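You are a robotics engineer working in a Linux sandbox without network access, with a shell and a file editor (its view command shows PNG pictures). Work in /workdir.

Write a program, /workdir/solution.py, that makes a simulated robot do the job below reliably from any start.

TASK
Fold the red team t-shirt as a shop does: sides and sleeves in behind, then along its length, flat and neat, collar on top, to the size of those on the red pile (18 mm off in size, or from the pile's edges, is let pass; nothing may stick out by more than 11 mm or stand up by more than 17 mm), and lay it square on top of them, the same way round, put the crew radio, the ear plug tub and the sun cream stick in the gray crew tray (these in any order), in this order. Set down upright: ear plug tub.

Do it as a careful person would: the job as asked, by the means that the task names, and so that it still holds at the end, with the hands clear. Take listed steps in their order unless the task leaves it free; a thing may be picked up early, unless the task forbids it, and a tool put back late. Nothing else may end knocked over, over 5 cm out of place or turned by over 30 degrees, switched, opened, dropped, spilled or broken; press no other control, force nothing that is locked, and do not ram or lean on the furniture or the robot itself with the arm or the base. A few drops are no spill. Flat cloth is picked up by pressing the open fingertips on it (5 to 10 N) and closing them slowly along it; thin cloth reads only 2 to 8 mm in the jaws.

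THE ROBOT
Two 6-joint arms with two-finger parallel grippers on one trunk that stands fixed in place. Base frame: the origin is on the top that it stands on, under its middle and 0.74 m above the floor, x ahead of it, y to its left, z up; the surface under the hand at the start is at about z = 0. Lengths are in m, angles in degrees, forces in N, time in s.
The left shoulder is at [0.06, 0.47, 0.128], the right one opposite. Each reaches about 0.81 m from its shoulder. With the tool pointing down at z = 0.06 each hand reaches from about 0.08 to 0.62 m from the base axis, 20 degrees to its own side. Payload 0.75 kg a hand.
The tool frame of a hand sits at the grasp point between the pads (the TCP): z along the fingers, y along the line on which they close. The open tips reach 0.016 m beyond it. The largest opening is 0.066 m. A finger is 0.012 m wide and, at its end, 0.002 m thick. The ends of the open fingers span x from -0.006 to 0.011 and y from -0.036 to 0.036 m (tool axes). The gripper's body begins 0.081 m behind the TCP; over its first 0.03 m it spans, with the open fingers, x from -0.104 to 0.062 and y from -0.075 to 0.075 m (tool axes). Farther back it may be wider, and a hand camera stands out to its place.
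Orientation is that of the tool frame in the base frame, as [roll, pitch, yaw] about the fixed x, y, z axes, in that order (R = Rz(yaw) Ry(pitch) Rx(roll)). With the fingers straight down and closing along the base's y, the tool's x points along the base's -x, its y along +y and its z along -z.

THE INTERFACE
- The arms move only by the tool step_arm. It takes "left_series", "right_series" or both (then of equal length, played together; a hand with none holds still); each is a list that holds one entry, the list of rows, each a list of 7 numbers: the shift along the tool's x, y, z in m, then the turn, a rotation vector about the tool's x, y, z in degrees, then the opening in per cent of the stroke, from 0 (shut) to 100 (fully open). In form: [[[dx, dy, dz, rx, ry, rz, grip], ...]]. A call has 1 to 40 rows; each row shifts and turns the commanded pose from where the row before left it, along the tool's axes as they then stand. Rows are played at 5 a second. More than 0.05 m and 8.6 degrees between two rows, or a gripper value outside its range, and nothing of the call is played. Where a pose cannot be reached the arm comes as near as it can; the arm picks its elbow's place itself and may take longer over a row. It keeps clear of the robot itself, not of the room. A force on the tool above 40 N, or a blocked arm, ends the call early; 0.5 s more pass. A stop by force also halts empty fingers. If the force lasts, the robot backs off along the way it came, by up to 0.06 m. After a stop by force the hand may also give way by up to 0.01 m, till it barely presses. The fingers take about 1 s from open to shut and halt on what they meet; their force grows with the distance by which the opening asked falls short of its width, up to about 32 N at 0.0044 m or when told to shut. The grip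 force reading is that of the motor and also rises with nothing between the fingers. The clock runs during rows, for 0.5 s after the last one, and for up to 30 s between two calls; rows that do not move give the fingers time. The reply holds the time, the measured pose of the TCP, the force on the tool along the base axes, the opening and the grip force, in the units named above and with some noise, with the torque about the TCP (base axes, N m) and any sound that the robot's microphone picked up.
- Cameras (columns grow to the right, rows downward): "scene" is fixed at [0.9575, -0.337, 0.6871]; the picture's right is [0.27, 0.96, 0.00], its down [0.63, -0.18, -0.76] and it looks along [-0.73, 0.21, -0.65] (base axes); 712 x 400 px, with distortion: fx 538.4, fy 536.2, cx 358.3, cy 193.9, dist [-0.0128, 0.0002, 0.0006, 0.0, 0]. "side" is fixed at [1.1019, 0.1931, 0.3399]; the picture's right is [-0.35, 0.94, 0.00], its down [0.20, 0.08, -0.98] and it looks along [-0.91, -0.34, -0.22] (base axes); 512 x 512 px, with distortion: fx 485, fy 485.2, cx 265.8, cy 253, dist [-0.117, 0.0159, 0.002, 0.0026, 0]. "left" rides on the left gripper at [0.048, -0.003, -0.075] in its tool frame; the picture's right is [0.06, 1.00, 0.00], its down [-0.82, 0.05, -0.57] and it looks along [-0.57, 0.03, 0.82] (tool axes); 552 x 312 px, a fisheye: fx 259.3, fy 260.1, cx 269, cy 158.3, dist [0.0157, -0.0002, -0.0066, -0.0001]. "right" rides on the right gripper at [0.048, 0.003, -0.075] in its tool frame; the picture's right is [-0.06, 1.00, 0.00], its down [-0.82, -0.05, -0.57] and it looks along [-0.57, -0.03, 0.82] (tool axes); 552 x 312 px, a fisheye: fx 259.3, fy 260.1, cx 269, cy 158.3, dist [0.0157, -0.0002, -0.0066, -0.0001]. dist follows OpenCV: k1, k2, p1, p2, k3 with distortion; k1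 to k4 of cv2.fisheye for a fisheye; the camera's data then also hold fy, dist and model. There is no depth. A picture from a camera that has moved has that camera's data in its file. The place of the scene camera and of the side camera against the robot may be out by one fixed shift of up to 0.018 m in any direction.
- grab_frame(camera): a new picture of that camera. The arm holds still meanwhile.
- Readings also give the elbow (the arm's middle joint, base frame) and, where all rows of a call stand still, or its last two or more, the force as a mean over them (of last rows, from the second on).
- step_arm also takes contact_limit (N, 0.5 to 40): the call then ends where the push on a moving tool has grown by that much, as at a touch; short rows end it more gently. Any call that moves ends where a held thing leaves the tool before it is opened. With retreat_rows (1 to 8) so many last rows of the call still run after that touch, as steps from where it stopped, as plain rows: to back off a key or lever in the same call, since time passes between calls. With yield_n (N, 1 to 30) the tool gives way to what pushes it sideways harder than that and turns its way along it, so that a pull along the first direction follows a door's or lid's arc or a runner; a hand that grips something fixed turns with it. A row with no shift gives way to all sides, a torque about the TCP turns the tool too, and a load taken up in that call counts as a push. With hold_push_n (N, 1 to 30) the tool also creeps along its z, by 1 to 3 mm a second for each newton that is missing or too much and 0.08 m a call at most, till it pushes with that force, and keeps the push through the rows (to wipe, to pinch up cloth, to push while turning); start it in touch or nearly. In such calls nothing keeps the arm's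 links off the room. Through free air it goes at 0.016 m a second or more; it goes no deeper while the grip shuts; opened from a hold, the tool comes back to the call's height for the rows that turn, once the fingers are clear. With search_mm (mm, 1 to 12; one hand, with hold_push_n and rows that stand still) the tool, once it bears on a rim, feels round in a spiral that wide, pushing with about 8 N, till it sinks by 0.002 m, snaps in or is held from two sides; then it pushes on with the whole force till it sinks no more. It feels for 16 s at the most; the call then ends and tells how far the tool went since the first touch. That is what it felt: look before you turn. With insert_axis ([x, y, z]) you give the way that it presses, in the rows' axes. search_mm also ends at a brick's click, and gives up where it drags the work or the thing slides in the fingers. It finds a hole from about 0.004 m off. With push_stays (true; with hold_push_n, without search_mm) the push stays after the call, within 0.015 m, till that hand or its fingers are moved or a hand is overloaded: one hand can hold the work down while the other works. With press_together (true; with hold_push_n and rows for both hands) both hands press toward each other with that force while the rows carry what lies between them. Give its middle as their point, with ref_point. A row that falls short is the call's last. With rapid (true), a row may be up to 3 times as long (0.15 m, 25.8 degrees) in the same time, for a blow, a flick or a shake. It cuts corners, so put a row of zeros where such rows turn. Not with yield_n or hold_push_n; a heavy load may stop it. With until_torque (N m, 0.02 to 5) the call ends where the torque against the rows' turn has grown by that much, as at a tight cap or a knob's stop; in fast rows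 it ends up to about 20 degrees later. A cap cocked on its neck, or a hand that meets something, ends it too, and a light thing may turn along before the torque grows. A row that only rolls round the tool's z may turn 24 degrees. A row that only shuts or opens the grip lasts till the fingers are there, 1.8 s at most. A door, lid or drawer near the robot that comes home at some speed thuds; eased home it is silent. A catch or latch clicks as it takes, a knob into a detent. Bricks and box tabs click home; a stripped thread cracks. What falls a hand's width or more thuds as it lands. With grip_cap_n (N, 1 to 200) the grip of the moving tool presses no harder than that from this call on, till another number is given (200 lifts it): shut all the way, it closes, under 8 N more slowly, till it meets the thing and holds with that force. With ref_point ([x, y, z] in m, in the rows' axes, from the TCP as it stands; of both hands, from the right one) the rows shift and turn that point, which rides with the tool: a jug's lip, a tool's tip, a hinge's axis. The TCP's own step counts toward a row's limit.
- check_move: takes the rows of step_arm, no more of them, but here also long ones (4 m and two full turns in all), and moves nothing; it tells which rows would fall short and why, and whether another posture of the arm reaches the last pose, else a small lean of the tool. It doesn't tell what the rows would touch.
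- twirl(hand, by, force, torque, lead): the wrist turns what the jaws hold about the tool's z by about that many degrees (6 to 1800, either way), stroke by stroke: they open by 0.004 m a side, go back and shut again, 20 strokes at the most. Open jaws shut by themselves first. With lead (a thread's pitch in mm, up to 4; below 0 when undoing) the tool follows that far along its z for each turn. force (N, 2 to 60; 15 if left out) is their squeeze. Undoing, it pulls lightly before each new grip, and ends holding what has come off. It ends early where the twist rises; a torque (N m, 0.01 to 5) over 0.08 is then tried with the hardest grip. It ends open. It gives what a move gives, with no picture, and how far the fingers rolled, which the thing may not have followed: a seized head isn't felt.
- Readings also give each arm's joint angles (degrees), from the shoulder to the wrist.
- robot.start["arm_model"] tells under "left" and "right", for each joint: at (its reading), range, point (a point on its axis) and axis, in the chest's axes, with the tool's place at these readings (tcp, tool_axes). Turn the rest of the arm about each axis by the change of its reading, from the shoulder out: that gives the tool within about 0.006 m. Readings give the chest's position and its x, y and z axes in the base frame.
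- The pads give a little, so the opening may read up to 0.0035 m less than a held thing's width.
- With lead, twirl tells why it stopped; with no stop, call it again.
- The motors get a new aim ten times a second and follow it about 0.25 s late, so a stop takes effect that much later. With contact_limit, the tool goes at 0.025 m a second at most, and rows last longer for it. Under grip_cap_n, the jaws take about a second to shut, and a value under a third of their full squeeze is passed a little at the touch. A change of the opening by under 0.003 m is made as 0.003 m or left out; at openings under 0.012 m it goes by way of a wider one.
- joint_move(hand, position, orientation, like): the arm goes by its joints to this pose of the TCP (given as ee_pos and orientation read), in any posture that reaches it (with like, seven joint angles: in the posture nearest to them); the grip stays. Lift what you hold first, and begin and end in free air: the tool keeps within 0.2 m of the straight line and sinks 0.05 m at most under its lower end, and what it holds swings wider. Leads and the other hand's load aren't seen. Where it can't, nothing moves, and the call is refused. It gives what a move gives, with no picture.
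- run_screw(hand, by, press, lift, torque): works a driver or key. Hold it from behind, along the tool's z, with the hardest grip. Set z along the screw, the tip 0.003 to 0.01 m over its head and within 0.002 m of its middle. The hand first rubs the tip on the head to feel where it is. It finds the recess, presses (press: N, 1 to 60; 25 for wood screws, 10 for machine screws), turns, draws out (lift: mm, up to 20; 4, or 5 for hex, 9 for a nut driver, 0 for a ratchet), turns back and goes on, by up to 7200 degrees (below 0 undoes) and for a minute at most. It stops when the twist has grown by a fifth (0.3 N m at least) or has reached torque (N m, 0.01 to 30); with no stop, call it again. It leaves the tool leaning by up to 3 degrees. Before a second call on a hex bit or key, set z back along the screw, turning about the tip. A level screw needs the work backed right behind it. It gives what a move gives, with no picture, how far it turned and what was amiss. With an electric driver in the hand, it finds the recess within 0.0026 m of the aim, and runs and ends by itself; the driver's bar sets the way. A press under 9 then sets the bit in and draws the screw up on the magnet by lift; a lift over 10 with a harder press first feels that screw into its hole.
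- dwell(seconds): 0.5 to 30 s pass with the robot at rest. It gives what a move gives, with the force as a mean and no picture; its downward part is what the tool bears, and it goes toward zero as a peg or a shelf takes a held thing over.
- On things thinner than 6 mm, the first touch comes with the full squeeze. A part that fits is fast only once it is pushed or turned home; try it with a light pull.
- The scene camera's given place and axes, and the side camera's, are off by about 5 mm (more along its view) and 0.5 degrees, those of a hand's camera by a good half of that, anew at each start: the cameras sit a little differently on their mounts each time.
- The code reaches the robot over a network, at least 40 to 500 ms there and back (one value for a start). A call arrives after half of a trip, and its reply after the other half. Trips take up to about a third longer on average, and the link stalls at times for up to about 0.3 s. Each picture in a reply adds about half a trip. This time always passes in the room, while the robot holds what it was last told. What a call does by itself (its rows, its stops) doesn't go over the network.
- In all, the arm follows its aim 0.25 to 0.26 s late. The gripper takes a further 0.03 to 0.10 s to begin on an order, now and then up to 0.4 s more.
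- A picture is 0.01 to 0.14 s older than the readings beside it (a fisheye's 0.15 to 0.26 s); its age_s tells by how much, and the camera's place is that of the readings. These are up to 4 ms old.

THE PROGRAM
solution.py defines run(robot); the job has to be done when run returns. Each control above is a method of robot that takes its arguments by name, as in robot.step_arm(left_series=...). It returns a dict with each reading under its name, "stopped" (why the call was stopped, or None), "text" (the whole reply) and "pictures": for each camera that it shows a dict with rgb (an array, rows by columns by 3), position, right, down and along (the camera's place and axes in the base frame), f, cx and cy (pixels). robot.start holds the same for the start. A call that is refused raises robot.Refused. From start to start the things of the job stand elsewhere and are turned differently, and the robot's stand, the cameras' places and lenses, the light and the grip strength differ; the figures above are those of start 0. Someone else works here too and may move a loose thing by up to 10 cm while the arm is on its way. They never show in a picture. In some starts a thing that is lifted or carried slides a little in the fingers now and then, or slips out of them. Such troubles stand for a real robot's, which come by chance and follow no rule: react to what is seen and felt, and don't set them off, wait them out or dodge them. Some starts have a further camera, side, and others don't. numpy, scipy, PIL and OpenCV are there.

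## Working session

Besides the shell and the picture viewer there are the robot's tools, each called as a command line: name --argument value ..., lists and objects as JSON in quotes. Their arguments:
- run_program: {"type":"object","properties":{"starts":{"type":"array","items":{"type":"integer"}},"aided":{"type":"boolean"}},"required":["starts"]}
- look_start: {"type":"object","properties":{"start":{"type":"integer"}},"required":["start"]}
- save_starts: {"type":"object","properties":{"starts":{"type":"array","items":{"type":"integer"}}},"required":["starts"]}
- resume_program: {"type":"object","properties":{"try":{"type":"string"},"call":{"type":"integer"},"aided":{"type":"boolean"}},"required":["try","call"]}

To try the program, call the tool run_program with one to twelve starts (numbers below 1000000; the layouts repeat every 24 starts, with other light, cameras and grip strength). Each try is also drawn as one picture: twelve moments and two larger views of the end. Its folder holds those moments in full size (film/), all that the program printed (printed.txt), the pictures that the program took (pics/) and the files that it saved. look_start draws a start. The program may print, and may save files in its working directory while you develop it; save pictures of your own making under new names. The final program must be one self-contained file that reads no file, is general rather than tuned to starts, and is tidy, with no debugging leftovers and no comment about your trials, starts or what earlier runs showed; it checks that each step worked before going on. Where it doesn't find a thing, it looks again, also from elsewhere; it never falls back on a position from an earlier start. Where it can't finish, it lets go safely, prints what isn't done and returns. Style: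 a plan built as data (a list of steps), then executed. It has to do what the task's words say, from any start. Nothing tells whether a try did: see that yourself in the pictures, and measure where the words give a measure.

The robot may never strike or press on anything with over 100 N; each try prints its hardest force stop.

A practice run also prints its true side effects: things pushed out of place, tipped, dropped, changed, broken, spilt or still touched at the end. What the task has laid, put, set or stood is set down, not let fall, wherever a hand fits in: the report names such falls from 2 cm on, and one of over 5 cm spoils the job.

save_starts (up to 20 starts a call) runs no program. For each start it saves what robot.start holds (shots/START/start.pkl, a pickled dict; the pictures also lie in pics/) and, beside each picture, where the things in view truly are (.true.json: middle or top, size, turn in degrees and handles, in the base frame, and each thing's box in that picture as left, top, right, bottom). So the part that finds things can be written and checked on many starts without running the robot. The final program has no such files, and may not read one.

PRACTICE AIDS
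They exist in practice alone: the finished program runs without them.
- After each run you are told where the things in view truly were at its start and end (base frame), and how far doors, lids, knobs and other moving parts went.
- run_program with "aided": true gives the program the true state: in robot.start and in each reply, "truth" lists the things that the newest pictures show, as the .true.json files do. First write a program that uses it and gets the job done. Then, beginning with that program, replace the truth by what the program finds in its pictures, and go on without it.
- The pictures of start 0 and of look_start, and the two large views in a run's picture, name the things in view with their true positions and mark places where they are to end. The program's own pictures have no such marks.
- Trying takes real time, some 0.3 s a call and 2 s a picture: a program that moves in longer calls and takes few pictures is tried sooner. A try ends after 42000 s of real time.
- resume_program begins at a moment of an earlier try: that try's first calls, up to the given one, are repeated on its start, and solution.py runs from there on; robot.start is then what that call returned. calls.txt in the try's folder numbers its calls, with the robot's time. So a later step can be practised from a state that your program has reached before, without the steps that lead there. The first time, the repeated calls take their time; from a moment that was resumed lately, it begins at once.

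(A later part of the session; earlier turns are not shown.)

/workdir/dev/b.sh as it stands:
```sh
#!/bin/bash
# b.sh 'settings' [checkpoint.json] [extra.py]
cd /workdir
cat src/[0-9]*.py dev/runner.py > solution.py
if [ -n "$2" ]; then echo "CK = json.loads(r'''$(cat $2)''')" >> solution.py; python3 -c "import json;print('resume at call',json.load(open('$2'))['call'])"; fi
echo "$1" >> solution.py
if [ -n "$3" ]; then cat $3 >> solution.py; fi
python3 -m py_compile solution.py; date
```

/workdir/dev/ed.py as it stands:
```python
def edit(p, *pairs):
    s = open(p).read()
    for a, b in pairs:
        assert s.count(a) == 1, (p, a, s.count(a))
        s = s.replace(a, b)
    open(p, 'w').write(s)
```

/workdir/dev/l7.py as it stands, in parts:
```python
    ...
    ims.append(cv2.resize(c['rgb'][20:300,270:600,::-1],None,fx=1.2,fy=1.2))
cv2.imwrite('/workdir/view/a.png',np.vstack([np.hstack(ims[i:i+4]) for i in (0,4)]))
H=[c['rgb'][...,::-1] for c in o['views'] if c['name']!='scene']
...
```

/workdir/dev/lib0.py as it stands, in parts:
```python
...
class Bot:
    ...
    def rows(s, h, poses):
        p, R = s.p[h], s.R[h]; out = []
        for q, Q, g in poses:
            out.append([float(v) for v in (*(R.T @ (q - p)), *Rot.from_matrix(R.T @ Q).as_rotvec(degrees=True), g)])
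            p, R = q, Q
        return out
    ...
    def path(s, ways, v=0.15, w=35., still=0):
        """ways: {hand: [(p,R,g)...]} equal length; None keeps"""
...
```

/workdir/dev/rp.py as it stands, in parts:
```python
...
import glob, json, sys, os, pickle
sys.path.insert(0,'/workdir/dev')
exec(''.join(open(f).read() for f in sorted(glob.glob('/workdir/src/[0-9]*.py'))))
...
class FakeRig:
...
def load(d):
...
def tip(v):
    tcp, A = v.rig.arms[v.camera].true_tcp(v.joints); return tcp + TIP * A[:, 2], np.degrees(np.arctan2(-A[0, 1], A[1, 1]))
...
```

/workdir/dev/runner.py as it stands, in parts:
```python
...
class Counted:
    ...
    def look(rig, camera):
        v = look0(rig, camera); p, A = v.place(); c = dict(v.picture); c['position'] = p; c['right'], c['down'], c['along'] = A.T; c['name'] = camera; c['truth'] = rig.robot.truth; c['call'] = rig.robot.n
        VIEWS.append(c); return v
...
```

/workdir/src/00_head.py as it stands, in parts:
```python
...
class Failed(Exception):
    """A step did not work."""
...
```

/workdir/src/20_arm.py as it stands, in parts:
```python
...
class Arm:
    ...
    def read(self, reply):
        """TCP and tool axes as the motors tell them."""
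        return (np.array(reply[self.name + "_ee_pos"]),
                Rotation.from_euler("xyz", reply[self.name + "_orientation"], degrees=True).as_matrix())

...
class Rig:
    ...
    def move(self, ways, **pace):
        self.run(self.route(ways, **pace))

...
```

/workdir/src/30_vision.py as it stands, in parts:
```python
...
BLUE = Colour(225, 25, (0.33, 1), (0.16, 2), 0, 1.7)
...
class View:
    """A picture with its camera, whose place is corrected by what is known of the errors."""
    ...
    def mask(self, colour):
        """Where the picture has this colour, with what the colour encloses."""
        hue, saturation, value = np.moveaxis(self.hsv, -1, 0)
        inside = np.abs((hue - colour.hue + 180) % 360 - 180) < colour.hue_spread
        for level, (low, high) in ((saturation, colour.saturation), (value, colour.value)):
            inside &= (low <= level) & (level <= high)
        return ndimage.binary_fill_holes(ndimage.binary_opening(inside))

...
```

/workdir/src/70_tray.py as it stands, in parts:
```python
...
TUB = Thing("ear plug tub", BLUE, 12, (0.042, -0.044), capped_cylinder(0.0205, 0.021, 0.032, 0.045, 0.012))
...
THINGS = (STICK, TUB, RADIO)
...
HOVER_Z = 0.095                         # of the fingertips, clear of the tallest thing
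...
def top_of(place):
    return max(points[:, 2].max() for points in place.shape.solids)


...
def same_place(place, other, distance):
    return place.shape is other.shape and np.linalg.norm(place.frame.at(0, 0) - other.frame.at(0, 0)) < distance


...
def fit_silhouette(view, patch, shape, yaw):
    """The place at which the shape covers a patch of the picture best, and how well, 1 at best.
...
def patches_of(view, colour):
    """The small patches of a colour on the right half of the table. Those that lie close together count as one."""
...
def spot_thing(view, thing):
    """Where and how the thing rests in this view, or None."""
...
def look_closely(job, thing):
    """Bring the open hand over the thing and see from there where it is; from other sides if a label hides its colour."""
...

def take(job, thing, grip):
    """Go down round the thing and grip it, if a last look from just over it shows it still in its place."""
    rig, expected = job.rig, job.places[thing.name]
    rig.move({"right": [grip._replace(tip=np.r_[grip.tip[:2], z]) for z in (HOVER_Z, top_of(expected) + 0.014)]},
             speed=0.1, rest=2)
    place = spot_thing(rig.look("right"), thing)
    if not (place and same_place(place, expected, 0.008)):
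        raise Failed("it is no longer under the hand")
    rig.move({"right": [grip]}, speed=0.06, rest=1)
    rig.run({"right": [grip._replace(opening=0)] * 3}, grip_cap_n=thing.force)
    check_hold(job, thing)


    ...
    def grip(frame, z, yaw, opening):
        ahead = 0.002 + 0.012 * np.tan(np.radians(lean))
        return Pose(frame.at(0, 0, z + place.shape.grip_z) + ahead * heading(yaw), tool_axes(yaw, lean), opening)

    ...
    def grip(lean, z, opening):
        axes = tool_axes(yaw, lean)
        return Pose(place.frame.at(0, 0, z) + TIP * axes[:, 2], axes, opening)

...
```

run_program --starts '[400,401,402,403,404,405,406,407,408,409,410,411]'

```text
start 400: the program ran to its end; ended at 168 s after 106 calls; force stops 0; side effects: none; picture: runs/129_start400/film.png
truly, at the start (base frame, m): red team t-shirt middle [0.321, 0.05, 0.002], its own corners (two of the hem, then the upper outer ends) [[0.581, -0.132, 0.002], [0.581, 0.232, 0.003], [0.194, 0.324, 0.003], [0.194, -0.224, 0.003]], the middle of its top edge [0.097, 0.05, 0.002], 100% lying open; crew radio middle [0.372, -0.196, 0.015], turned 69.0 degrees; gray crew tray top [0.335, -0.35, 0.004], turned 90.0 degrees; ear plug tub middle [0.492, -0.316, 0.023], turned 80.0 degrees; sun cream stick middle [0.476, -0.453, 0.035], turned 111.0 degrees; folded team t-shirt middle [0.38, 0.485, 0.031], turned 73.0 degrees; folded team t-shirt middle [0.381, 0.481, 0.01], turned 70.0 degrees; gray crew tray middle [0.335, -0.35, 0.015], turned 90.0 degrees
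truly, at the end (base frame, m): red team t-shirt middle [0.321, 0.05, 0.002], its own corners (two of the hem, then the upper outer ends) [[0.581, -0.132, 0.002], [0.581, 0.232, 0.003], [0.194, 0.324, 0.003], [0.194, -0.224, 0.003]], the middle of its top edge [0.097, 0.05, 0.002], 100% lying open; crew radio middle [0.32, -0.319, 0.019], turned 90.0 degrees; gray crew tray top [0.335, -0.35, 0.004], turned 90.0 degrees; ear plug tub middle [0.376, -0.394, 0.027], turned 70.0 degrees; sun cream stick middle [0.29, -0.398, 0.039], turned 122.0 degrees; folded team t-shirt middle [0.38, 0.485, 0.031], turned 73.0 degrees; gray crew tray middle [0.335, -0.35, 0.015], turned 90.0 degrees; folded team t-shirt middle [0.381, 0.481, 0.01], turned 70.0 degrees

start 401: the program ran to its end; ended at 155 s after 106 calls; force stops 0; side effects: none; picture: runs/129_start401/film.png
truly, at the start (base frame, m): red team t-shirt middle [0.321, 0.05, 0.002], its own corners (two of the hem, then the upper outer ends) [[0.581, -0.132, 0.002], [0.581, 0.232, 0.003], [0.194, 0.324, 0.003], [0.194, -0.224, 0.003]], the middle of its top edge [0.097, 0.05, 0.002], 100% lying open; crew radio middle [0.422, -0.208, 0.015], turned 80.0 degrees; gray crew tray top [0.335, -0.35, 0.004], turned 90.0 degrees; ear plug tub middle [0.53, -0.242, 0.023], turned 66.0 degrees; sun cream stick middle [0.476, -0.404, 0.035], turned 100.0 degrees; folded team t-shirt middle [0.35, 0.502, 0.031], turned 109.0 degrees; folded team t-shirt middle [0.352, 0.493, 0.01], turned 106.0 degrees; gray crew tray middle [0.335, -0.35, 0.015], turned 90.0 degrees
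truly, at the end (base frame, m): red team t-shirt middle [0.321, 0.05, 0.002], its own corners (two of the hem, then the upper outer ends) [[0.581, -0.132, 0.002], [0.581, 0.232, 0.003], [0.194, 0.324, 0.003], [0.194, -0.224, 0.003]], the middle of its top edge [0.097, 0.05, 0.002], 100% lying open; crew radio middle [0.32, -0.32, 0.019], turned 90.0 degrees; gray crew tray top [0.335, -0.35, 0.004], turned 90.0 degrees; ear plug tub middle [0.376, -0.396, 0.027], turned 106.0 degrees; sun cream stick middle [0.289, -0.399, 0.039], turned 110.0 degrees; folded team t-shirt middle [0.35, 0.502, 0.031], turned 109.0 degrees; gray crew tray middle [0.335, -0.35, 0.015], turned 90.0 degrees; folded team t-shirt middle [0.352, 0.493, 0.01], turned 106.0 degrees

start 402: the program ran to its end; ended at 156 s after 113 calls; force stops 0; side effects: none; picture: runs/129_start402/film.png
truly, at the start (base frame, m): red team t-shirt middle [0.321, 0.0, 0.002], its own corners (two of the hem, then the upper outer ends) [[0.581, -0.182, 0.002], [0.581, 0.182, 0.003], [0.194, 0.274, 0.003], [0.194, -0.274, 0.003]], the middle of its top edge [0.097, 0.0, 0.002], 100% lying open; crew radio middle [0.463, -0.238, 0.015], turned 105.0 degrees; gray crew tray top [0.335, -0.4, 0.004], turned 90.0 degrees; ear plug tub middle [0.528, -0.411, 0.023], turned 65.0 degrees; sun cream stick middle [0.464, -0.324, 0.035], turned 81.0 degrees; folded team t-shirt middle [0.405, 0.422, 0.031], turned 77.0 degrees; folded team t-shirt middle [0.407, 0.423, 0.01], turned 74.0 degrees; gray crew tray middle [0.335, -0.4, 0.015], turned 90.0 degrees
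truly, at the end (base frame, m): red team t-shirt middle [0.321, 0.0, 0.002], its own corners (two of the hem, then the upper outer ends) [[0.581, -0.182, 0.002], [0.581, 0.182, 0.003], [0.194, 0.274, 0.003], [0.194, -0.274, 0.003]], the middle of its top edge [0.097, 0.0, 0.002], 100% lying open; crew radio middle [0.32, -0.372, 0.019], turned 90.0 degrees; gray crew tray top [0.335, -0.4, 0.004], turned 90.0 degrees; ear plug tub middle [0.376, -0.448, 0.027], turned 102.0 degrees; sun cream stick middle [0.288, -0.452, 0.039], turned 51.0 degrees; folded team t-shirt middle [0.405, 0.422, 0.031], turned 77.0 degrees; folded team t-shirt middle [0.407, 0.423, 0.01], turned 74.0 degrees; gray crew tray middle [0.335, -0.4, 0.015], turned 90.0 degrees
ear plug tub: it is no longer under the hand; trying again

start 403: the program ran to its end; ended at 133 s after 103 calls; force stops 0; side effects: none; picture: runs/129_start403/film.png
truly, at the start (base frame, m): red team t-shirt middle [0.371, 0.05, 0.002], its own corners (two of the hem, then the upper outer ends) [[0.631, -0.132, 0.002], [0.631, 0.232, 0.003], [0.244, 0.324, 0.003], [0.244, -0.224, 0.003]], the middle of its top edge [0.147, 0.05, 0.002], 100% lying open; crew radio middle [0.562, -0.198, 0.015], turned 100.0 degrees; gray crew tray top [0.385, -0.35, 0.004], turned 90.0 degrees; ear plug tub middle [0.589, -0.319, 0.023], turned 123.0 degrees; sun cream stick middle [0.559, -0.413, 0.035], turned 108.0 degrees; gray crew tray middle [0.385, -0.35, 0.015], turned 90.0 degrees
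truly, at the end (base frame, m): red team t-shirt middle [0.371, 0.05, 0.002], its own corners (two of the hem, then the upper outer ends) [[0.631, -0.132, 0.002], [0.631, 0.232, 0.003], [0.244, 0.324, 0.003], [0.244, -0.224, 0.003]], the middle of its top edge [0.147, 0.05, 0.002], 100% lying open; crew radio middle [0.367, -0.322, 0.019], turned 90.0 degrees; gray crew tray top [0.385, -0.35, 0.004], turned 90.0 degrees; ear plug tub middle [0.425, -0.396, 0.027], turned 118.0 degrees; sun cream stick middle [0.34, -0.4, 0.039], turned 119.0 degrees; folded team t-shirt middle [0.381, 0.474, 0.031], turned 97.0 degrees; folded team t-shirt middle [0.38, 0.466, 0.01], turned 94.0 degrees; gray crew tray middle [0.385, -0.35, 0.015], turned 90.0 degrees

start 404: the program ran to its end; ended at 154 s after 107 calls; force stops 0; side effects: none; picture: runs/129_start404/film.png
truly, at the start (base frame, m): red team t-shirt middle [0.321, 0.1, 0.002], its own corners (two of the hem, then the upper outer ends) [[0.581, -0.082, 0.002], [0.581, 0.282, 0.003], [0.194, 0.374, 0.003], [0.194, -0.174, 0.003]], the middle of its top edge [0.097, 0.1, 0.002], 100% lying open; crew radio middle [0.508, -0.21, 0.015], turned 91.0 degrees; gray crew tray top [0.335, -0.3, 0.004], turned 90.0 degrees; ear plug tub middle [0.491, -0.293, 0.023], turned 87.0 degrees; sun cream stick middle [0.391, -0.425, 0.035], turned 86.0 degrees; folded team t-shirt middle [0.329, 0.533, 0.031], turned 114.0 degrees; folded team t-shirt middle [0.332, 0.529, 0.01], turned 111.0 degrees; gray crew tray middle [0.335, -0.3, 0.015], turned 90.0 degrees
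truly, at the end (base frame, m): red team t-shirt middle [0.321, 0.1, 0.002], its own corners (two of the hem, then the upper outer ends) [[0.581, -0.082, 0.002], [0.581, 0.282, 0.003], [0.194, 0.374, 0.003], [0.194, -0.174, 0.003]], the middle of its top edge [0.097, 0.1, 0.002], 100% lying open; crew radio middle [0.319, -0.27, 0.019], turned 90.0 degrees; gray crew tray top [0.335, -0.3, 0.004], turned 90.0 degrees; ear plug tub middle [0.376, -0.345, 0.027], turned 47.0 degrees; sun cream stick middle [0.285, -0.349, 0.039], turned 29.0 degrees; folded team t-shirt middle [0.329, 0.533, 0.031], turned 114.0 degrees; gray crew tray middle [0.335, -0.3, 0.015], turned 90.0 degrees; folded team t-shirt middle [0.332, 0.529, 0.01], turned 111.0 degrees

start 405: the program ran to its end; ended at 155 s after 106 calls; force stops 0; side effects: none; picture: runs/129_start405/film.png
truly, at the start (base frame, m): red team t-shirt middle [0.321, 0.05, 0.002], its own corners (two of the hem, then the upper outer ends) [[0.581, -0.132, 0.002], [0.581, 0.232, 0.003], [0.194, 0.324, 0.003], [0.194, -0.224, 0.003]], the middle of its top edge [0.097, 0.05, 0.002], 100% lying open; crew radio middle [0.514, -0.242, 0.015], turned 125.0 degrees; gray crew tray top [0.335, -0.35, 0.004], turned 90.0 degrees; ear plug tub middle [0.507, -0.368, 0.023], turned 59.0 degrees; sun cream stick middle [0.541, -0.437, 0.035], turned 115.0 degrees; folded team t-shirt middle [0.412, 0.478, 0.031], turned 103.0 degrees; folded team t-shirt middle [0.413, 0.468, 0.01], turned 100.0 degrees; gray crew tray middle [0.335, -0.35, 0.015], turned 90.0 degrees
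truly, at the end (base frame, m): red team t-shirt middle [0.321, 0.05, 0.002], its own corners (two of the hem, then the upper outer ends) [[0.581, -0.132, 0.002], [0.581, 0.232, 0.003], [0.194, 0.324, 0.003], [0.194, -0.224, 0.003]], the middle of its top edge [0.097, 0.05, 0.002], 100% lying open; crew radio middle [0.32, -0.32, 0.019], turned 90.0 degrees; gray crew tray top [0.335, -0.35, 0.004], turned 90.0 degrees; ear plug tub middle [0.376, -0.396, 0.027], turned 48.0 degrees; sun cream stick middle [0.288, -0.4, 0.039], turned 145.0 degrees; gray crew tray middle [0.335, -0.35, 0.015], turned 90.0 degrees; folded team t-shirt middle [0.412, 0.478, 0.031], turned 103.0 degrees; folded team t-shirt middle [0.413, 0.468, 0.01], turned 100.0 degrees

start 406: the program ran to its end; ended at 173 s after 103 calls; force stops 0; side effects: none; picture: runs/129_start406/film.png
truly, at the start (base frame, m): red team t-shirt middle [0.371, 0.05, 0.002], its own corners (two of the hem, then the upper outer ends) [[0.631, -0.132, 0.002], [0.631, 0.232, 0.003], [0.244, 0.324, 0.003], [0.244, -0.224, 0.003]], the middle of its top edge [0.147, 0.05, 0.002], 100% lying open; crew radio middle [0.521, -0.218, 0.015], turned 91.0 degrees; gray crew tray top [0.385, -0.35, 0.004], turned 90.0 degrees; ear plug tub middle [0.531, -0.315, 0.023], turned 84.0 degrees; sun cream stick middle [0.542, -0.429, 0.035], turned 81.0 degrees; folded team t-shirt middle [0.382, 0.471, 0.031], turned 103.0 degrees; folded team t-shirt middle [0.383, 0.462, 0.01], turned 100.0 degrees; gray crew tray middle [0.385, -0.35, 0.015], turned 90.0 degrees
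truly, at the end (base frame, m): red team t-shirt middle [0.371, 0.05, 0.002], its own corners (two of the hem, then the upper outer ends) [[0.631, -0.132, 0.002], [0.631, 0.232, 0.003], [0.244, 0.324, 0.003], [0.244, -0.224, 0.003]], the middle of its top edge [0.147, 0.05, 0.002], 100% lying open; crew radio middle [0.366, -0.32, 0.019], turned 91.0 degrees; gray crew tray top [0.385, -0.35, 0.004], turned 90.0 degrees; ear plug tub middle [0.425, -0.395, 0.027], turned 104.0 degrees; sun cream stick middle [0.338, -0.4, 0.039], turned 92.0 degrees; folded team t-shirt middle [0.382, 0.471, 0.031], turned 103.0 degrees; folded team t-shirt middle [0.383, 0.462, 0.01], turned 100.0 degrees; gray crew tray middle [0.385, -0.35, 0.015], turned 90.0 degrees

start 407: the program ran to its end; ended at 142 s after 103 calls; force stops 0; side effects: none; picture: runs/129_start407/film.png
truly, at the start (base frame, m): red team t-shirt middle [0.371, 0.1, 0.002], its own corners (two of the hem, then the upper outer ends) [[0.631, -0.082, 0.002], [0.631, 0.282, 0.003], [0.244, 0.374, 0.003], [0.244, -0.174, 0.003]], the middle of its top edge [0.147, 0.1, 0.002], 100% lying open; crew radio middle [0.563, -0.211, 0.015], turned 76.0 degrees; gray crew tray top [0.385, -0.3, 0.004], turned 90.0 degrees; ear plug tub middle [0.532, -0.333, 0.023], turned 113.0 degrees; sun cream stick middle [0.547, -0.407, 0.035], turned 64.0 degrees; folded team t-shirt middle [0.429, 0.519, 0.031], turned 105.0 degrees; folded team t-shirt middle [0.43, 0.51, 0.01], turned 102.0 degrees; gray crew tray middle [0.385, -0.3, 0.015], turned 90.0 degrees
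truly, at the end (base frame, m): red team t-shirt middle [0.371, 0.1, 0.002], its own corners (two of the hem, then the upper outer ends) [[0.631, -0.082, 0.002], [0.631, 0.282, 0.003], [0.244, 0.374, 0.003], [0.244, -0.174, 0.003]], the middle of its top edge [0.147, 0.1, 0.002], 100% lying open; crew radio middle [0.368, -0.268, 0.019], turned 90.0 degrees; gray crew tray top [0.385, -0.3, 0.004], turned 90.0 degrees; ear plug tub middle [0.425, -0.344, 0.027], turned 103.0 degrees; sun cream stick middle [0.334, -0.347, 0.039], turned 32.0 degrees; gray crew tray middle [0.385, -0.3, 0.015], turned 90.0 degrees; folded team t-shirt middle [0.429, 0.519, 0.031], turned 105.0 degrees; folded team t-shirt middle [0.43, 0.51, 0.01], turned 102.0 degrees

start 408: the program ran to its end; ended at 175 s after 103 calls; force stops 0; side effects: none; picture: runs/129_start408/film.png
truly, at the start (base frame, m): red team t-shirt middle [0.321, 0.1, 0.002], its own corners (two of the hem, then the upper outer ends) [[0.581, -0.082, 0.002], [0.581, 0.282, 0.003], [0.194, 0.374, 0.003], [0.194, -0.174, 0.003]], the middle of its top edge [0.097, 0.1, 0.002], 100% lying open; crew radio middle [0.506, -0.208, 0.015], turned 96.0 degrees; gray crew tray top [0.335, -0.3, 0.004], turned 90.0 degrees; ear plug tub middle [0.49, -0.286, 0.023], turned 103.0 degrees; sun cream stick middle [0.475, -0.392, 0.035], turned 111.0 degrees; gray crew tray middle [0.335, -0.3, 0.015], turned 90.0 degrees
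truly, at the end (base frame, m): red team t-shirt middle [0.321, 0.1, 0.002], its own corners (two of the hem, then the upper outer ends) [[0.581, -0.082, 0.002], [0.581, 0.282, 0.003], [0.194, 0.374, 0.003], [0.194, -0.174, 0.003]], the middle of its top edge [0.097, 0.1, 0.002], 100% lying open; crew radio middle [0.319, -0.267, 0.019], turned 90.0 degrees; gray crew tray top [0.335, -0.3, 0.004], turned 90.0 degrees; ear plug tub middle [0.377, -0.343, 0.027], turned 113.0 degrees; sun cream stick middle [0.289, -0.347, 0.039], turned 121.0 degrees; gray crew tray middle [0.335, -0.3, 0.015], turned 90.0 degrees; folded team t-shirt middle [0.342, 0.545, 0.031], turned 118.0 degrees; folded team t-shirt middle [0.346, 0.542, 0.01], turned 116.0 degrees

start 409: the program ran to its end; ended at 150 s after 103 calls; force stops 0; side effects: none; picture: runs/129_start409/film.png
truly, at the start (base frame, m): red team t-shirt middle [0.321, 0.05, 0.002], its own corners (two of the hem, then the upper outer ends) [[0.581, -0.132, 0.002], [0.581, 0.232, 0.003], [0.194, 0.324, 0.003], [0.194, -0.224, 0.003]], the middle of its top edge [0.097, 0.05, 0.002], 100% lying open; crew radio middle [0.417, -0.208, 0.015], turned 77.0 degrees; gray crew tray top [0.335, -0.35, 0.004], turned 90.0 degrees; ear plug tub middle [0.501, -0.335, 0.023], turned 73.0 degrees; sun cream stick middle [0.539, -0.415, 0.035], turned 76.0 degrees; folded team t-shirt middle [0.359, 0.49, 0.031], turned 91.0 degrees; folded team t-shirt middle [0.362, 0.486, 0.01], turned 89.0 degrees; gray crew tray middle [0.335, -0.35, 0.015], turned 90.0 degrees
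truly, at the end (base frame, m): red team t-shirt middle [0.321, 0.05, 0.002], its own corners (two of the hem, then the upper outer ends) [[0.581, -0.132, 0.002], [0.581, 0.232, 0.003], [0.194, 0.324, 0.003], [0.194, -0.224, 0.003]], the middle of its top edge [0.097, 0.05, 0.002], 100% lying open; crew radio middle [0.318, -0.32, 0.019], turned 90.0 degrees; gray crew tray top [0.335, -0.35, 0.004], turned 90.0 degrees; ear plug tub middle [0.377, -0.397, 0.027], turned 112.0 degrees; sun cream stick middle [0.29, -0.401, 0.039], turned 97.0 degrees; folded team t-shirt middle [0.359, 0.49, 0.031], turned 91.0 degrees; folded team t-shirt middle [0.362, 0.486, 0.01], turned 89.0 degrees; gray crew tray middle [0.335, -0.35, 0.015], turned 90.0 degrees

start 410: the program ran to its end; ended at 181 s after 113 calls; force stops 0; side effects: none; picture: runs/129_start410/film.png
truly, at the start (base frame, m): red team t-shirt middle [0.321, 0.0, 0.002], its own corners (two of the hem, then the upper outer ends) [[0.581, -0.182, 0.002], [0.581, 0.182, 0.003], [0.194, 0.274, 0.003], [0.194, -0.274, 0.003]], the middle of its top edge [0.097, 0.0, 0.002], 100% lying open; crew radio middle [0.384, -0.236, 0.015], turned 80.0 degrees; gray crew tray top [0.335, -0.4, 0.004], turned 90.0 degrees; ear plug tub middle [0.477, -0.397, 0.023], turned 66.0 degrees; sun cream stick middle [0.53, -0.316, 0.035], turned 85.0 degrees; gray crew tray middle [0.335, -0.4, 0.015], turned 90.0 degrees
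truly, at the end (base frame, m): red team t-shirt middle [0.321, 0.0, 0.002], its own corners (two of the hem, then the upper outer ends) [[0.581, -0.182, 0.002], [0.581, 0.182, 0.003], [0.194, 0.274, 0.003], [0.194, -0.274, 0.003]], the middle of its top edge [0.097, 0.0, 0.002], 100% lying open; crew radio middle [0.319, -0.372, 0.019], turned 91.0 degrees; gray crew tray top [0.335, -0.4, 0.004], turned 90.0 degrees; ear plug tub middle [0.376, -0.447, 0.027], turned 106.0 degrees; sun cream stick middle [0.29, -0.452, 0.039], turned 96.0 degrees; folded team t-shirt middle [0.406, 0.4, 0.031], turned 89.0 degrees; folded team t-shirt middle [0.409, 0.398, 0.01], turned 87.0 degrees; gray crew tray middle [0.335, -0.4, 0.015], turned 90.0 degrees
ear plug tub: it is no longer under the hand; trying again

start 411: the program ran to its end; ended at 135 s after 106 calls; force stops 0; side effects: none; picture: runs/129_start411/film.png
truly, at the start (base frame, m): red team t-shirt middle [0.321, 0.1, 0.002], its own corners (two of the hem, then the upper outer ends) [[0.581, -0.082, 0.002], [0.581, 0.282, 0.003], [0.194, 0.374, 0.003], [0.194, -0.174, 0.003]], the middle of its top edge [0.097, 0.1, 0.002], 100% lying open; crew radio middle [0.499, -0.222, 0.015], turned 85.0 degrees; gray crew tray top [0.335, -0.3, 0.004], turned 90.0 degrees; ear plug tub middle [0.527, -0.3, 0.023], turned 117.0 degrees; sun cream stick middle [0.49, -0.369, 0.035], turned 118.0 degrees; gray crew tray middle [0.335, -0.3, 0.015], turned 90.0 degrees
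truly, at the end (base frame, m): red team t-shirt middle [0.321, 0.1, 0.002], its own corners (two of the hem, then the upper outer ends) [[0.581, -0.082, 0.002], [0.581, 0.282, 0.003], [0.194, 0.374, 0.003], [0.194, -0.174, 0.003]], the middle of its top edge [0.097, 0.1, 0.002], 100% lying open; crew radio middle [0.318, -0.268, 0.019], turned 90.0 degrees; gray crew tray top [0.335, -0.3, 0.004], turned 90.0 degrees; ear plug tub middle [0.376, -0.343, 0.027], turned 56.0 degrees; sun cream stick middle [0.288, -0.349, 0.039], turned 123.0 degrees; gray crew tray middle [0.335, -0.3, 0.015], turned 90.0 degrees; folded team t-shirt middle [0.407, 0.472, 0.031], turned 89.0 degrees; folded team t-shirt middle [0.41, 0.47, 0.01], turned 86.0 degrees
```

```bash
cd /workdir; cat > dev/lk.py <<'EOF'
import sys,glob,re,numpy as np
for d in sorted(glob.glob('/workdir/runs/'+sys.argv[1]+'_*')):
    L=open(d+'/log.txt').read().split('\n'); o=d[-3:]
    for i,l in enumerate(L):
        if l.startswith('   take') and L[i+1].startswith('   spot'):
            a,b=(re.search(r'\((-?\d+),(-?\d+),',x) for x in (L[i-1],L[i+1]))
            o+=f" | {L[i+1].split()[1]} e{re.search(r'e(.[^F]*]) F',l)[1]} d{(int(b[1])-int(a[1]),int(b[2])-int(a[2])) if b else None}"
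            if L[i+3].startswith('   run'): o+=' '+L[i+3].split()[-1]
    print(o)
EOF
python3 dev/lk.py 129
```

```text
400 | ear e #67 t=107.7 r [492, -318, 60] e[0, 1, 1] d(0, 0) w41.0 | crew e #88 t=141.9 r [385, -203, 43] e[-1, 1, 2] d(-1, 1) w51.5
401 | ear e #67 t=99.5 r [538, -237, 59] e[0, -2, 0] d(1, 0) w40.6 | crew e #88 t=131.9 r [443, -207, 41] e[1, -2, 0] d(0, 0) w51.5
402 | ear e #67 t=94.4 r [531, -409, 60] e[-1, -1, 1] d(27, 55) | ear e #77 t=108.6 r [557, -354, 60] e[-2, 0, 1] d(0, 1) w40.7 | crew e #95 t=134.4 r [479, -232, 41] e[-1, -1, 0] d(-3, -1) w51.5
403 | ear e #67 t=88.2 r [597, -315, 62] e[0, 1, 3] d(0, 1) w41.0 | crew e #85 t=112.6 r [587, -193, 48] e[1, -1, 7] d(-3, 0) w51.5
404 | ear e #71 t=104.3 r [498, -290, 59] e[0, 0, 0] d(0, 1) w41.0 | crew e #89 t=131.1 r [529, -208, 43] e[-1, -2, 2] d(-4, 0) w51.7
405 | ear e #70 t=102.7 r [499, -432, 60] e[0, 1, 1] d(0, 1) w41.1 | crew e #88 t=130.1 r [527, -236, 40] e[-1, -1, -1] d(0, 0) w51.3
406 | ear e #67 t=114.5 r [533, -309, 60] e[-1, 0, 1] d(0, 1) w40.5 | crew e #85 t=145.1 r [540, -213, 42] e[1, 0, 1] d(-4, 1) w51.6
407 | ear e #67 t=93.7 r [531, -335, 57] e[-1, -2, -2] d(1, -1) w40.6 | crew e #85 t=119.9 r [576, -216, 40] e[-1, 0, -1] d(-2, 0) w51.5
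408 | ear e #67 t=114.8 r [491, -283, 59] e[0, 0, 0] d(0, 0) w40.9 | crew e #85 t=146.9 r [522, -207, 42] e[0, -2, 1] d(-1, -1) w51.5
409 | ear e #67 t=98.1 r [504, -335, 59] e[0, -1, 0] d(0, 0) w41.0 | crew e #85 t=126.1 r [433, -211, 41] e[-1, 0, 0] d(-3, 1) w51.5
410 | ear e #67 t=111.0 r [484, -393, 61] e[-1, 1, 2] dNone | ear e #77 t=126.4 r [482, -395, 58] e[-2, -1, -1] d(0, 0) w40.6 | crew e #95 t=155.9 r [402, -237, 44] e[-2, 0, 3] d(-1, -1) w51.6
411 | ear e #70 t=90.8 r [530, -296, 60] e[-2, 2, 1] d(0, 0) w40.6 | crew e #88 t=114.9 r [519, -224, 42] e[-1, -1, 1] d(-1, 0) w51.5
```

```bash
cd /workdir && export OMP_NUM_THREADS=1 && grep -n "spot ear" runs/129_start410/log.txt | head -12; grep -h -A1 "spot sun" runs/129_*/log.txt | grep -v "^--" | awk '/spot sun/{if(p)print p,$5; p=$5; next}{p=""}' | tr '\n' ';'; python3 - <<'EOF'
import pickle,cv2,numpy as np,sys
sys.path.insert(0,'/workdir/dev')
from rp import *
V=pickle.load(open('/workdir/runs/129_start410/tub.pkl','rb')); rig=FakeRig(); rows=[]
for i in (1,2,5):
    v=View(rig,'x',V[i]); m=v.mask(BLUE); ps=patches_of(v,BLUE)
    print(i,m.sum(),[p.sum() for p in ps],[round(fit_silhouette(v,p,TUB.shapes[0],0)[1],2) for p in ps], v.hsv[m].mean(0))
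    rows.append(np.hstack([V[i]['rgb'][:,:,::-1],np.dstack([m*255]*3).astype(np.uint8)]))
cv2.imwrite('/workdir/view/a.png',cv2.resize(np.vstack(rows),None,fx=.7,fy=.7))
EOF
```

```text
8:   spot ear plug tub (484,-395,0.0) [view 0]
21:   spot ear plug tub (484,-395,0.0) [view 5]
27:   spot ear plug tub (484,-394,0.0) [view 0]
29:   spot ear plug tub (482,-394,0.0) [view 1]
31:   spot ear plug tub None [view 2]
36:   spot ear plug tub (483,-396,0.0) [view 3]
38:   spot ear plug tub (482,-394,0.0) [view 4]
40:   spot ear plug tub (482,-394,0.0) [view 5]
50:   spot ear plug tub (381,-447,0.0) [view 8]
56:   spot ear plug tub (382,-448,0.0) [view 0]
70:   spot ear plug tub (381,-448,0.0) [view 5]
76:   spot ear plug tub (381,-448,0.0) [view 0]
(475,-455,0.0) (474,-455,0.0);(484,-397,0.0) (483,-397,0.0);(464,-321,0.0) (464,-321,0.0);(566,-409,0.0) (566,-409,0.0);(395,-422,0.0) (395,-423,0.0);(542,-440,0.0) (541,-439,0.0);(544,-424,0.0) (544,-424,0.0);(544,-406,0.0) (544,-407,0.0);(474,-390,0.0) (473,-390,0.0);(540,-414,0.0) (540,-414,0.0);(535,-313,0.0) (534,-313,0.0);(465,-320,0.0) (466,-321,0.0);(466,-321,0.0) (465,-320,0.0);1 525 [np.int64(525)] [np.float64(0.88)] [226.247   0.446   0.34 ]
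2 169 [np.int64(169)] [np.float64(0.43)] [228.013   0.362   0.318]
5 269 [np.int64(269)] [np.float64(0.64)] [227.953   0.371   0.326]
```

View /workdir/view/a.png

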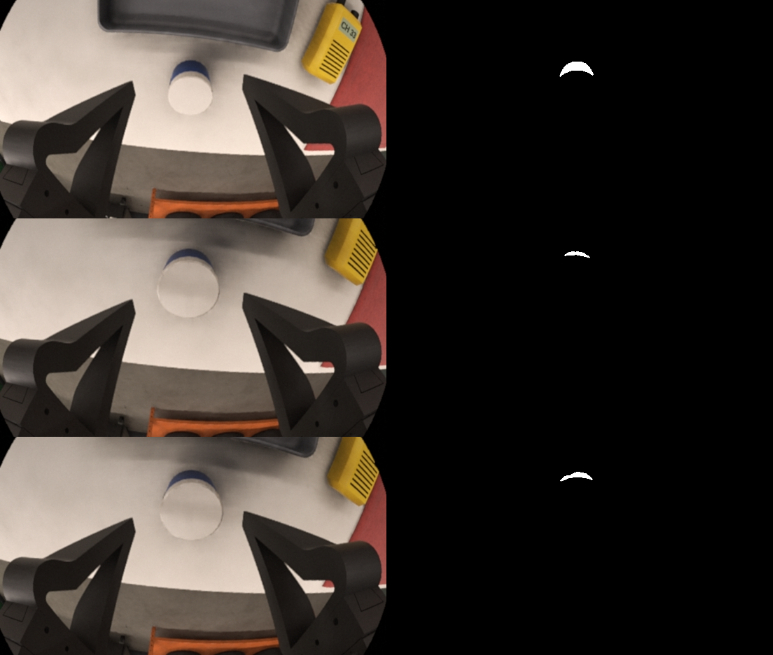

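```bash
cd /workdir && export OMP_NUM_THREADS=1 && cat > /tmp/e.py <<'EOF'
import sys; sys.path.insert(0,'/workdir/dev')
from ed import edit
s=open('/workdir/src/70_tray.py').read()
edit('/workdir/src/70_tray.py',
(s[s.index('def take('):s.index('    rig.move({"right": [grip]}, speed=0.06')],'''def take(job, thing, grip):
    """Go down round the thing and grip it. Unless a last look from just over it shows it in its place, look again first."""
    rig, expected = job.rig, job.places[thing.name]
    over = [grip._replace(tip=np.r_[grip.tip[:2], z]) for z in (HOVER_Z, top_of(expected) + 0.014)]
    rig.move({"right": over}, speed=0.1, rest=2)
    place = spot_thing(rig.look("right"), thing)
    if not (place and same_place(place, expected, 0.008)):
        rig.move({"right": over[:1]}, speed=0.1)
        if not same_place(look_closely(job, thing), expected, 0.005):
            raise Failed("it has been moved")
        rig.move({"right": over}, speed=0.1)
'''))
EOF
python3 /tmp/e.py; cat > dev/io_.py <<'EOF'
# lift-check IoU and saturation margins from saved pictures (no calibration needed)
import sys; sys.path.insert(0,'/workdir/dev')
from rp import *
for r in sys.argv[1:]:
  for d in sorted(glob.glob(f'/workdir/runs/{r}_*')):
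    fs=sorted(glob.glob(d+'/pics/*_right.json')); J=[json.load(open(f)) for f in fs]; o=d[-12:]; rig=FakeRig()
    for i in range(len(J)-1):
        dp=np.array(J[i+1]['position'])-J[i]['position']
        if np.hypot(*dp[:2])<.012 and .03<dp[2]<.1 and J[i]['position'][2]<.13 and J[i]['position'][1]<-.1:
            vs=[View(rig,'x',dict(J[k],rgb=cv2.imread(fs[k][:-5]+'.png')[:,:,::-1].copy())) for k in (i,i+1)]
            box=np.zeros((312,552),bool); box[30:260,200:340]=True
            th=max(THINGS,key=lambda t:(vs[0].mask(t.colour._replace(saturation=(.27,1)))[50:150,240:300]).sum())
            m=[v.mask(th.colour)&box for v in vs]; f=[v.mask(th.colour._replace(saturation=(.22,1)))&box for v in vs]
            o+=f" | {th.name[-5:]} {(m[0]&m[1]).sum()/((m[0]|m[1]).sum()+1):.2f} s{np.median(vs[0].hsv[f[0]][:,1]):.2f} v{np.median(vs[0].hsv[f[0]][:,2]):.2f} h{np.median(vs[0].hsv[f[0]][:,0]):.0f}"
    print(o,flush=True)
EOF
python3 dev/io_.py 097 099 125 129 2>/dev/null | sed 's/_start//; s/stick/S/g; s/g tub/T/g; s/radio/R/g'
```

```text
097240 | S 0.97 s0.67 v0.75 h17 | T 0.96 s0.50 v0.49 h225 | R 0.99 s0.67 v0.69 h45
097241 | S 0.98 s0.67 v0.74 h17 | T 0.98 s0.50 v0.47 h225 | R 0.99 s0.63 v0.83 h46
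097242 | S 0.98 s0.71 v0.77 h17 | T 0.95 s0.49 v0.38 h225 | R 1.00 s0.64 v0.81 h46
097243 | S 0.99 s0.69 v0.67 h17 | T 0.99 s0.52 v0.57 h225 | R 0.99 s0.66 v0.69 h45
097244 | S 0.98 s0.68 v0.67 h17 | T 0.98 s0.51 v0.57 h225 | R 0.99 s0.65 v0.66 h45
097245 | S 0.98 s0.69 v0.70 h17 | T 0.97 s0.51 v0.45 h225 | R 0.99 s0.68 v0.65 h45
097246 | S 0.98 s0.65 v0.76 h17 | T 0.98 s0.50 v0.50 h225 | R 0.99 s0.61 v0.73 h46
097247 | S 0.98 s0.67 v0.79 h17 | T 0.91 s0.46 v0.37 h226 | R 1.00 s0.64 v0.73 h46
097248 | S 0.97 s0.67 v0.72 h17 | T 0.98 s0.47 v0.51 h226 | R 0.99 s0.65 v0.71 h45
097249 | S 0.98 s0.69 v0.68 h17 | T 0.88 s0.41 v0.37 h226 | R 1.00 s0.64 v0.74 h46
097250 | S 0.98 s0.69 v0.76 h17 | T 0.93 s0.47 v0.37 h226 | R 1.00 s0.68 v0.69 h45
097251 | S 0.98 s0.67 v0.77 h17 | T 0.97 s0.49 v0.58 h225 | R 1.00 s0.64 v0.71 h45
099276 | S 0.97 s0.68 v0.77 h17 | T 0.93 s0.47 v0.35 h226 | R 0.99 s0.66 v0.73 h45
099277 | S 0.99 s0.68 v0.77 h17 | T 0.97 s0.47 v0.59 h225 | R 0.99 s0.65 v0.69 h45
099278 | S 0.98 s0.66 v0.77 h17 | T 0.96 s0.47 v0.47 h226 | R 0.99 s0.62 v0.71 h46
099279 | S 0.98 s0.69 v0.67 h17 | T 0.98 s0.48 v0.52 h226 | R 0.99 s0.63 v0.75 h45
099280 | S 0.98 s0.68 v0.75 h17 | T 0.98 s0.51 v0.44 h225 | R 1.00 s0.65 v0.79 h45
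099281 | S 0.98 s0.69 v0.65 h17 | T 0.94 s0.46 v0.42 h225 | R 1.00 s0.66 v0.80 h45
099282 | S 0.98 s0.67 v0.80 h17 | T 0.97 s0.47 v0.53 h225 | R 0.99 s0.67 v0.78 h45
099283 | S 0.97 s0.71 v0.82 h18 | T 0.95 s0.54 v0.61 h225 | R 1.00 s0.68 v0.77 h45
099284 | S 0.98 s0.64 v0.92 h17 | T 0.96 s0.47 v0.54 h225 | R 0.99 s0.63 v0.68 h45
099285 | S 0.98 s0.65 v0.74 h16 | T 0.97 s0.49 v0.50 h225 | R 0.99 s0.68 v0.67 h44
099286 | S 0.98 s0.67 v0.72 h17 | T 0.93 s0.45 v0.40 h225 | R 0.99 s0.63 v0.68 h45
099287 | S 0.99 s0.66 v0.89 h17 | T 0.88 s0.40 v0.41 h227 | R 1.00 s0.64 v0.78 h45
125288 | S 0.98 s0.69 v0.76 h17 | T 0.96 s0.49 v0.53 h226 | R 0.99 s0.66 v0.71 h45
125289 | S 0.97 s0.66 v0.68 h17 | T 0.98 s0.47 v0.44 h226 | R 1.00 s0.62 v0.76 h46
125290 | S 0.99 s0.68 v0.80 h17 | T 0.93 s0.45 v0.39 h226 | R 1.00 s0.64 v0.80 h46
125291 | S 0.99 s0.69 v0.80 h17 | T 0.97 s0.47 v0.63 h226
125292 | S 0.98 s0.67 v0.74 h17 | T 0.98 s0.51 v0.46 h225 | R 0.99 s0.62 v0.71 h46
125293 | S 0.99 s0.68 v0.75 h17 | T 0.99 s0.51 v0.49 h225 | R 0.99 s0.69 v0.69 h45
125294 | S 0.99 s0.68 v0.84 h17 | T 0.99 s0.49 v0.52 h226 | R 0.99 s0.62 v0.76 h46
125295 | S 0.98 s0.70 v0.81 h18 | T 0.98 s0.53 v0.51 h225 | R 1.00 s0.66 v0.76 h45
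125296 | S 0.99 s0.69 v0.74 h17 | T 0.98 s0.51 v0.55 h225 | R 0.99 s0.66 v0.76 h45
125297 | S 0.98 s0.66 v0.64 h17 | T 0.94 s0.43 v0.35 h226 | R 1.00 s0.65 v0.71 h45
125298 | S 0.98 s0.67 v0.78 h17 | T 0.97 s0.48 v0.48 h226 | R 1.00 s0.65 v0.69 h45
125299 | S 0.98 s0.68 v0.73 h17 | T 0.97 s0.50 v0.59 h225 | S 0.00 snan vnan hnan | R 1.00 s0.64 v0.66 h45
129400 | S 0.98 s0.68 v0.73 h17 | T 0.97 s0.46 v0.43 h225 | R 1.00 s0.62 v0.71 h45
129401 | S 0.97 s0.65 v0.71 h17 | T 0.90 s0.42 v0.44 h227 | R 0.99 s0.63 v0.82 h46
129402 | S 0.98 s0.68 v0.80 h17 | T 0.97 s0.50 v0.49 h225 | R 0.99 s0.68 v0.71 h45
129403 | S 0.99 s0.71 v0.81 h17 | T 0.97 s0.53 v0.54 h225 | R 0.99 s0.67 v0.81 h46
129404 | S 0.96 s0.64 v0.93 h17 | T 0.93 s0.45 v0.49 h226 | R 0.99 s0.62 v0.69 h45
129405 | S 0.97 s0.68 v0.73 h17 | T 0.97 s0.52 v0.51 h225 | R 0.99 s0.71 v0.72 h45
129406 | S 0.99 s0.71 v0.77 h18 | T 0.95 s0.49 v0.44 h225 | R 0.99 s0.65 v0.76 h46
129407 | S 0.99 s0.66 v0.90 h17 | T 0.92 s0.45 v0.42 h226 | R 0.99 s0.63 v0.78 h46
129408 | S 0.98 s0.67 v0.78 h17 | T 0.92 s0.46 v0.52 h226 | R 0.99 s0.66 v0.75 h45
129409 | S 0.98 s0.68 v0.68 h17 | T 0.96 s0.48 v0.44 h226 | R 0.99 s0.62 v0.72 h46
129410 | S 0.99 s0.69 v0.77 h17 | T 0.93 s0.44 v0.33 h227 | R 0.99 s0.65 v0.68 h46
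129411 | S 0.97 s0.69 v0.67 h17 | T 0.98 s0.51 v0.61 h225 | R 0.99 s0.63 v0.73 h46
```

```bash
cd /workdir && dev/b.sh "ONLY=('shirt','stick','tub','radio','tray'); SNAP=False"
```

```text
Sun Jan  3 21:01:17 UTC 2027
```

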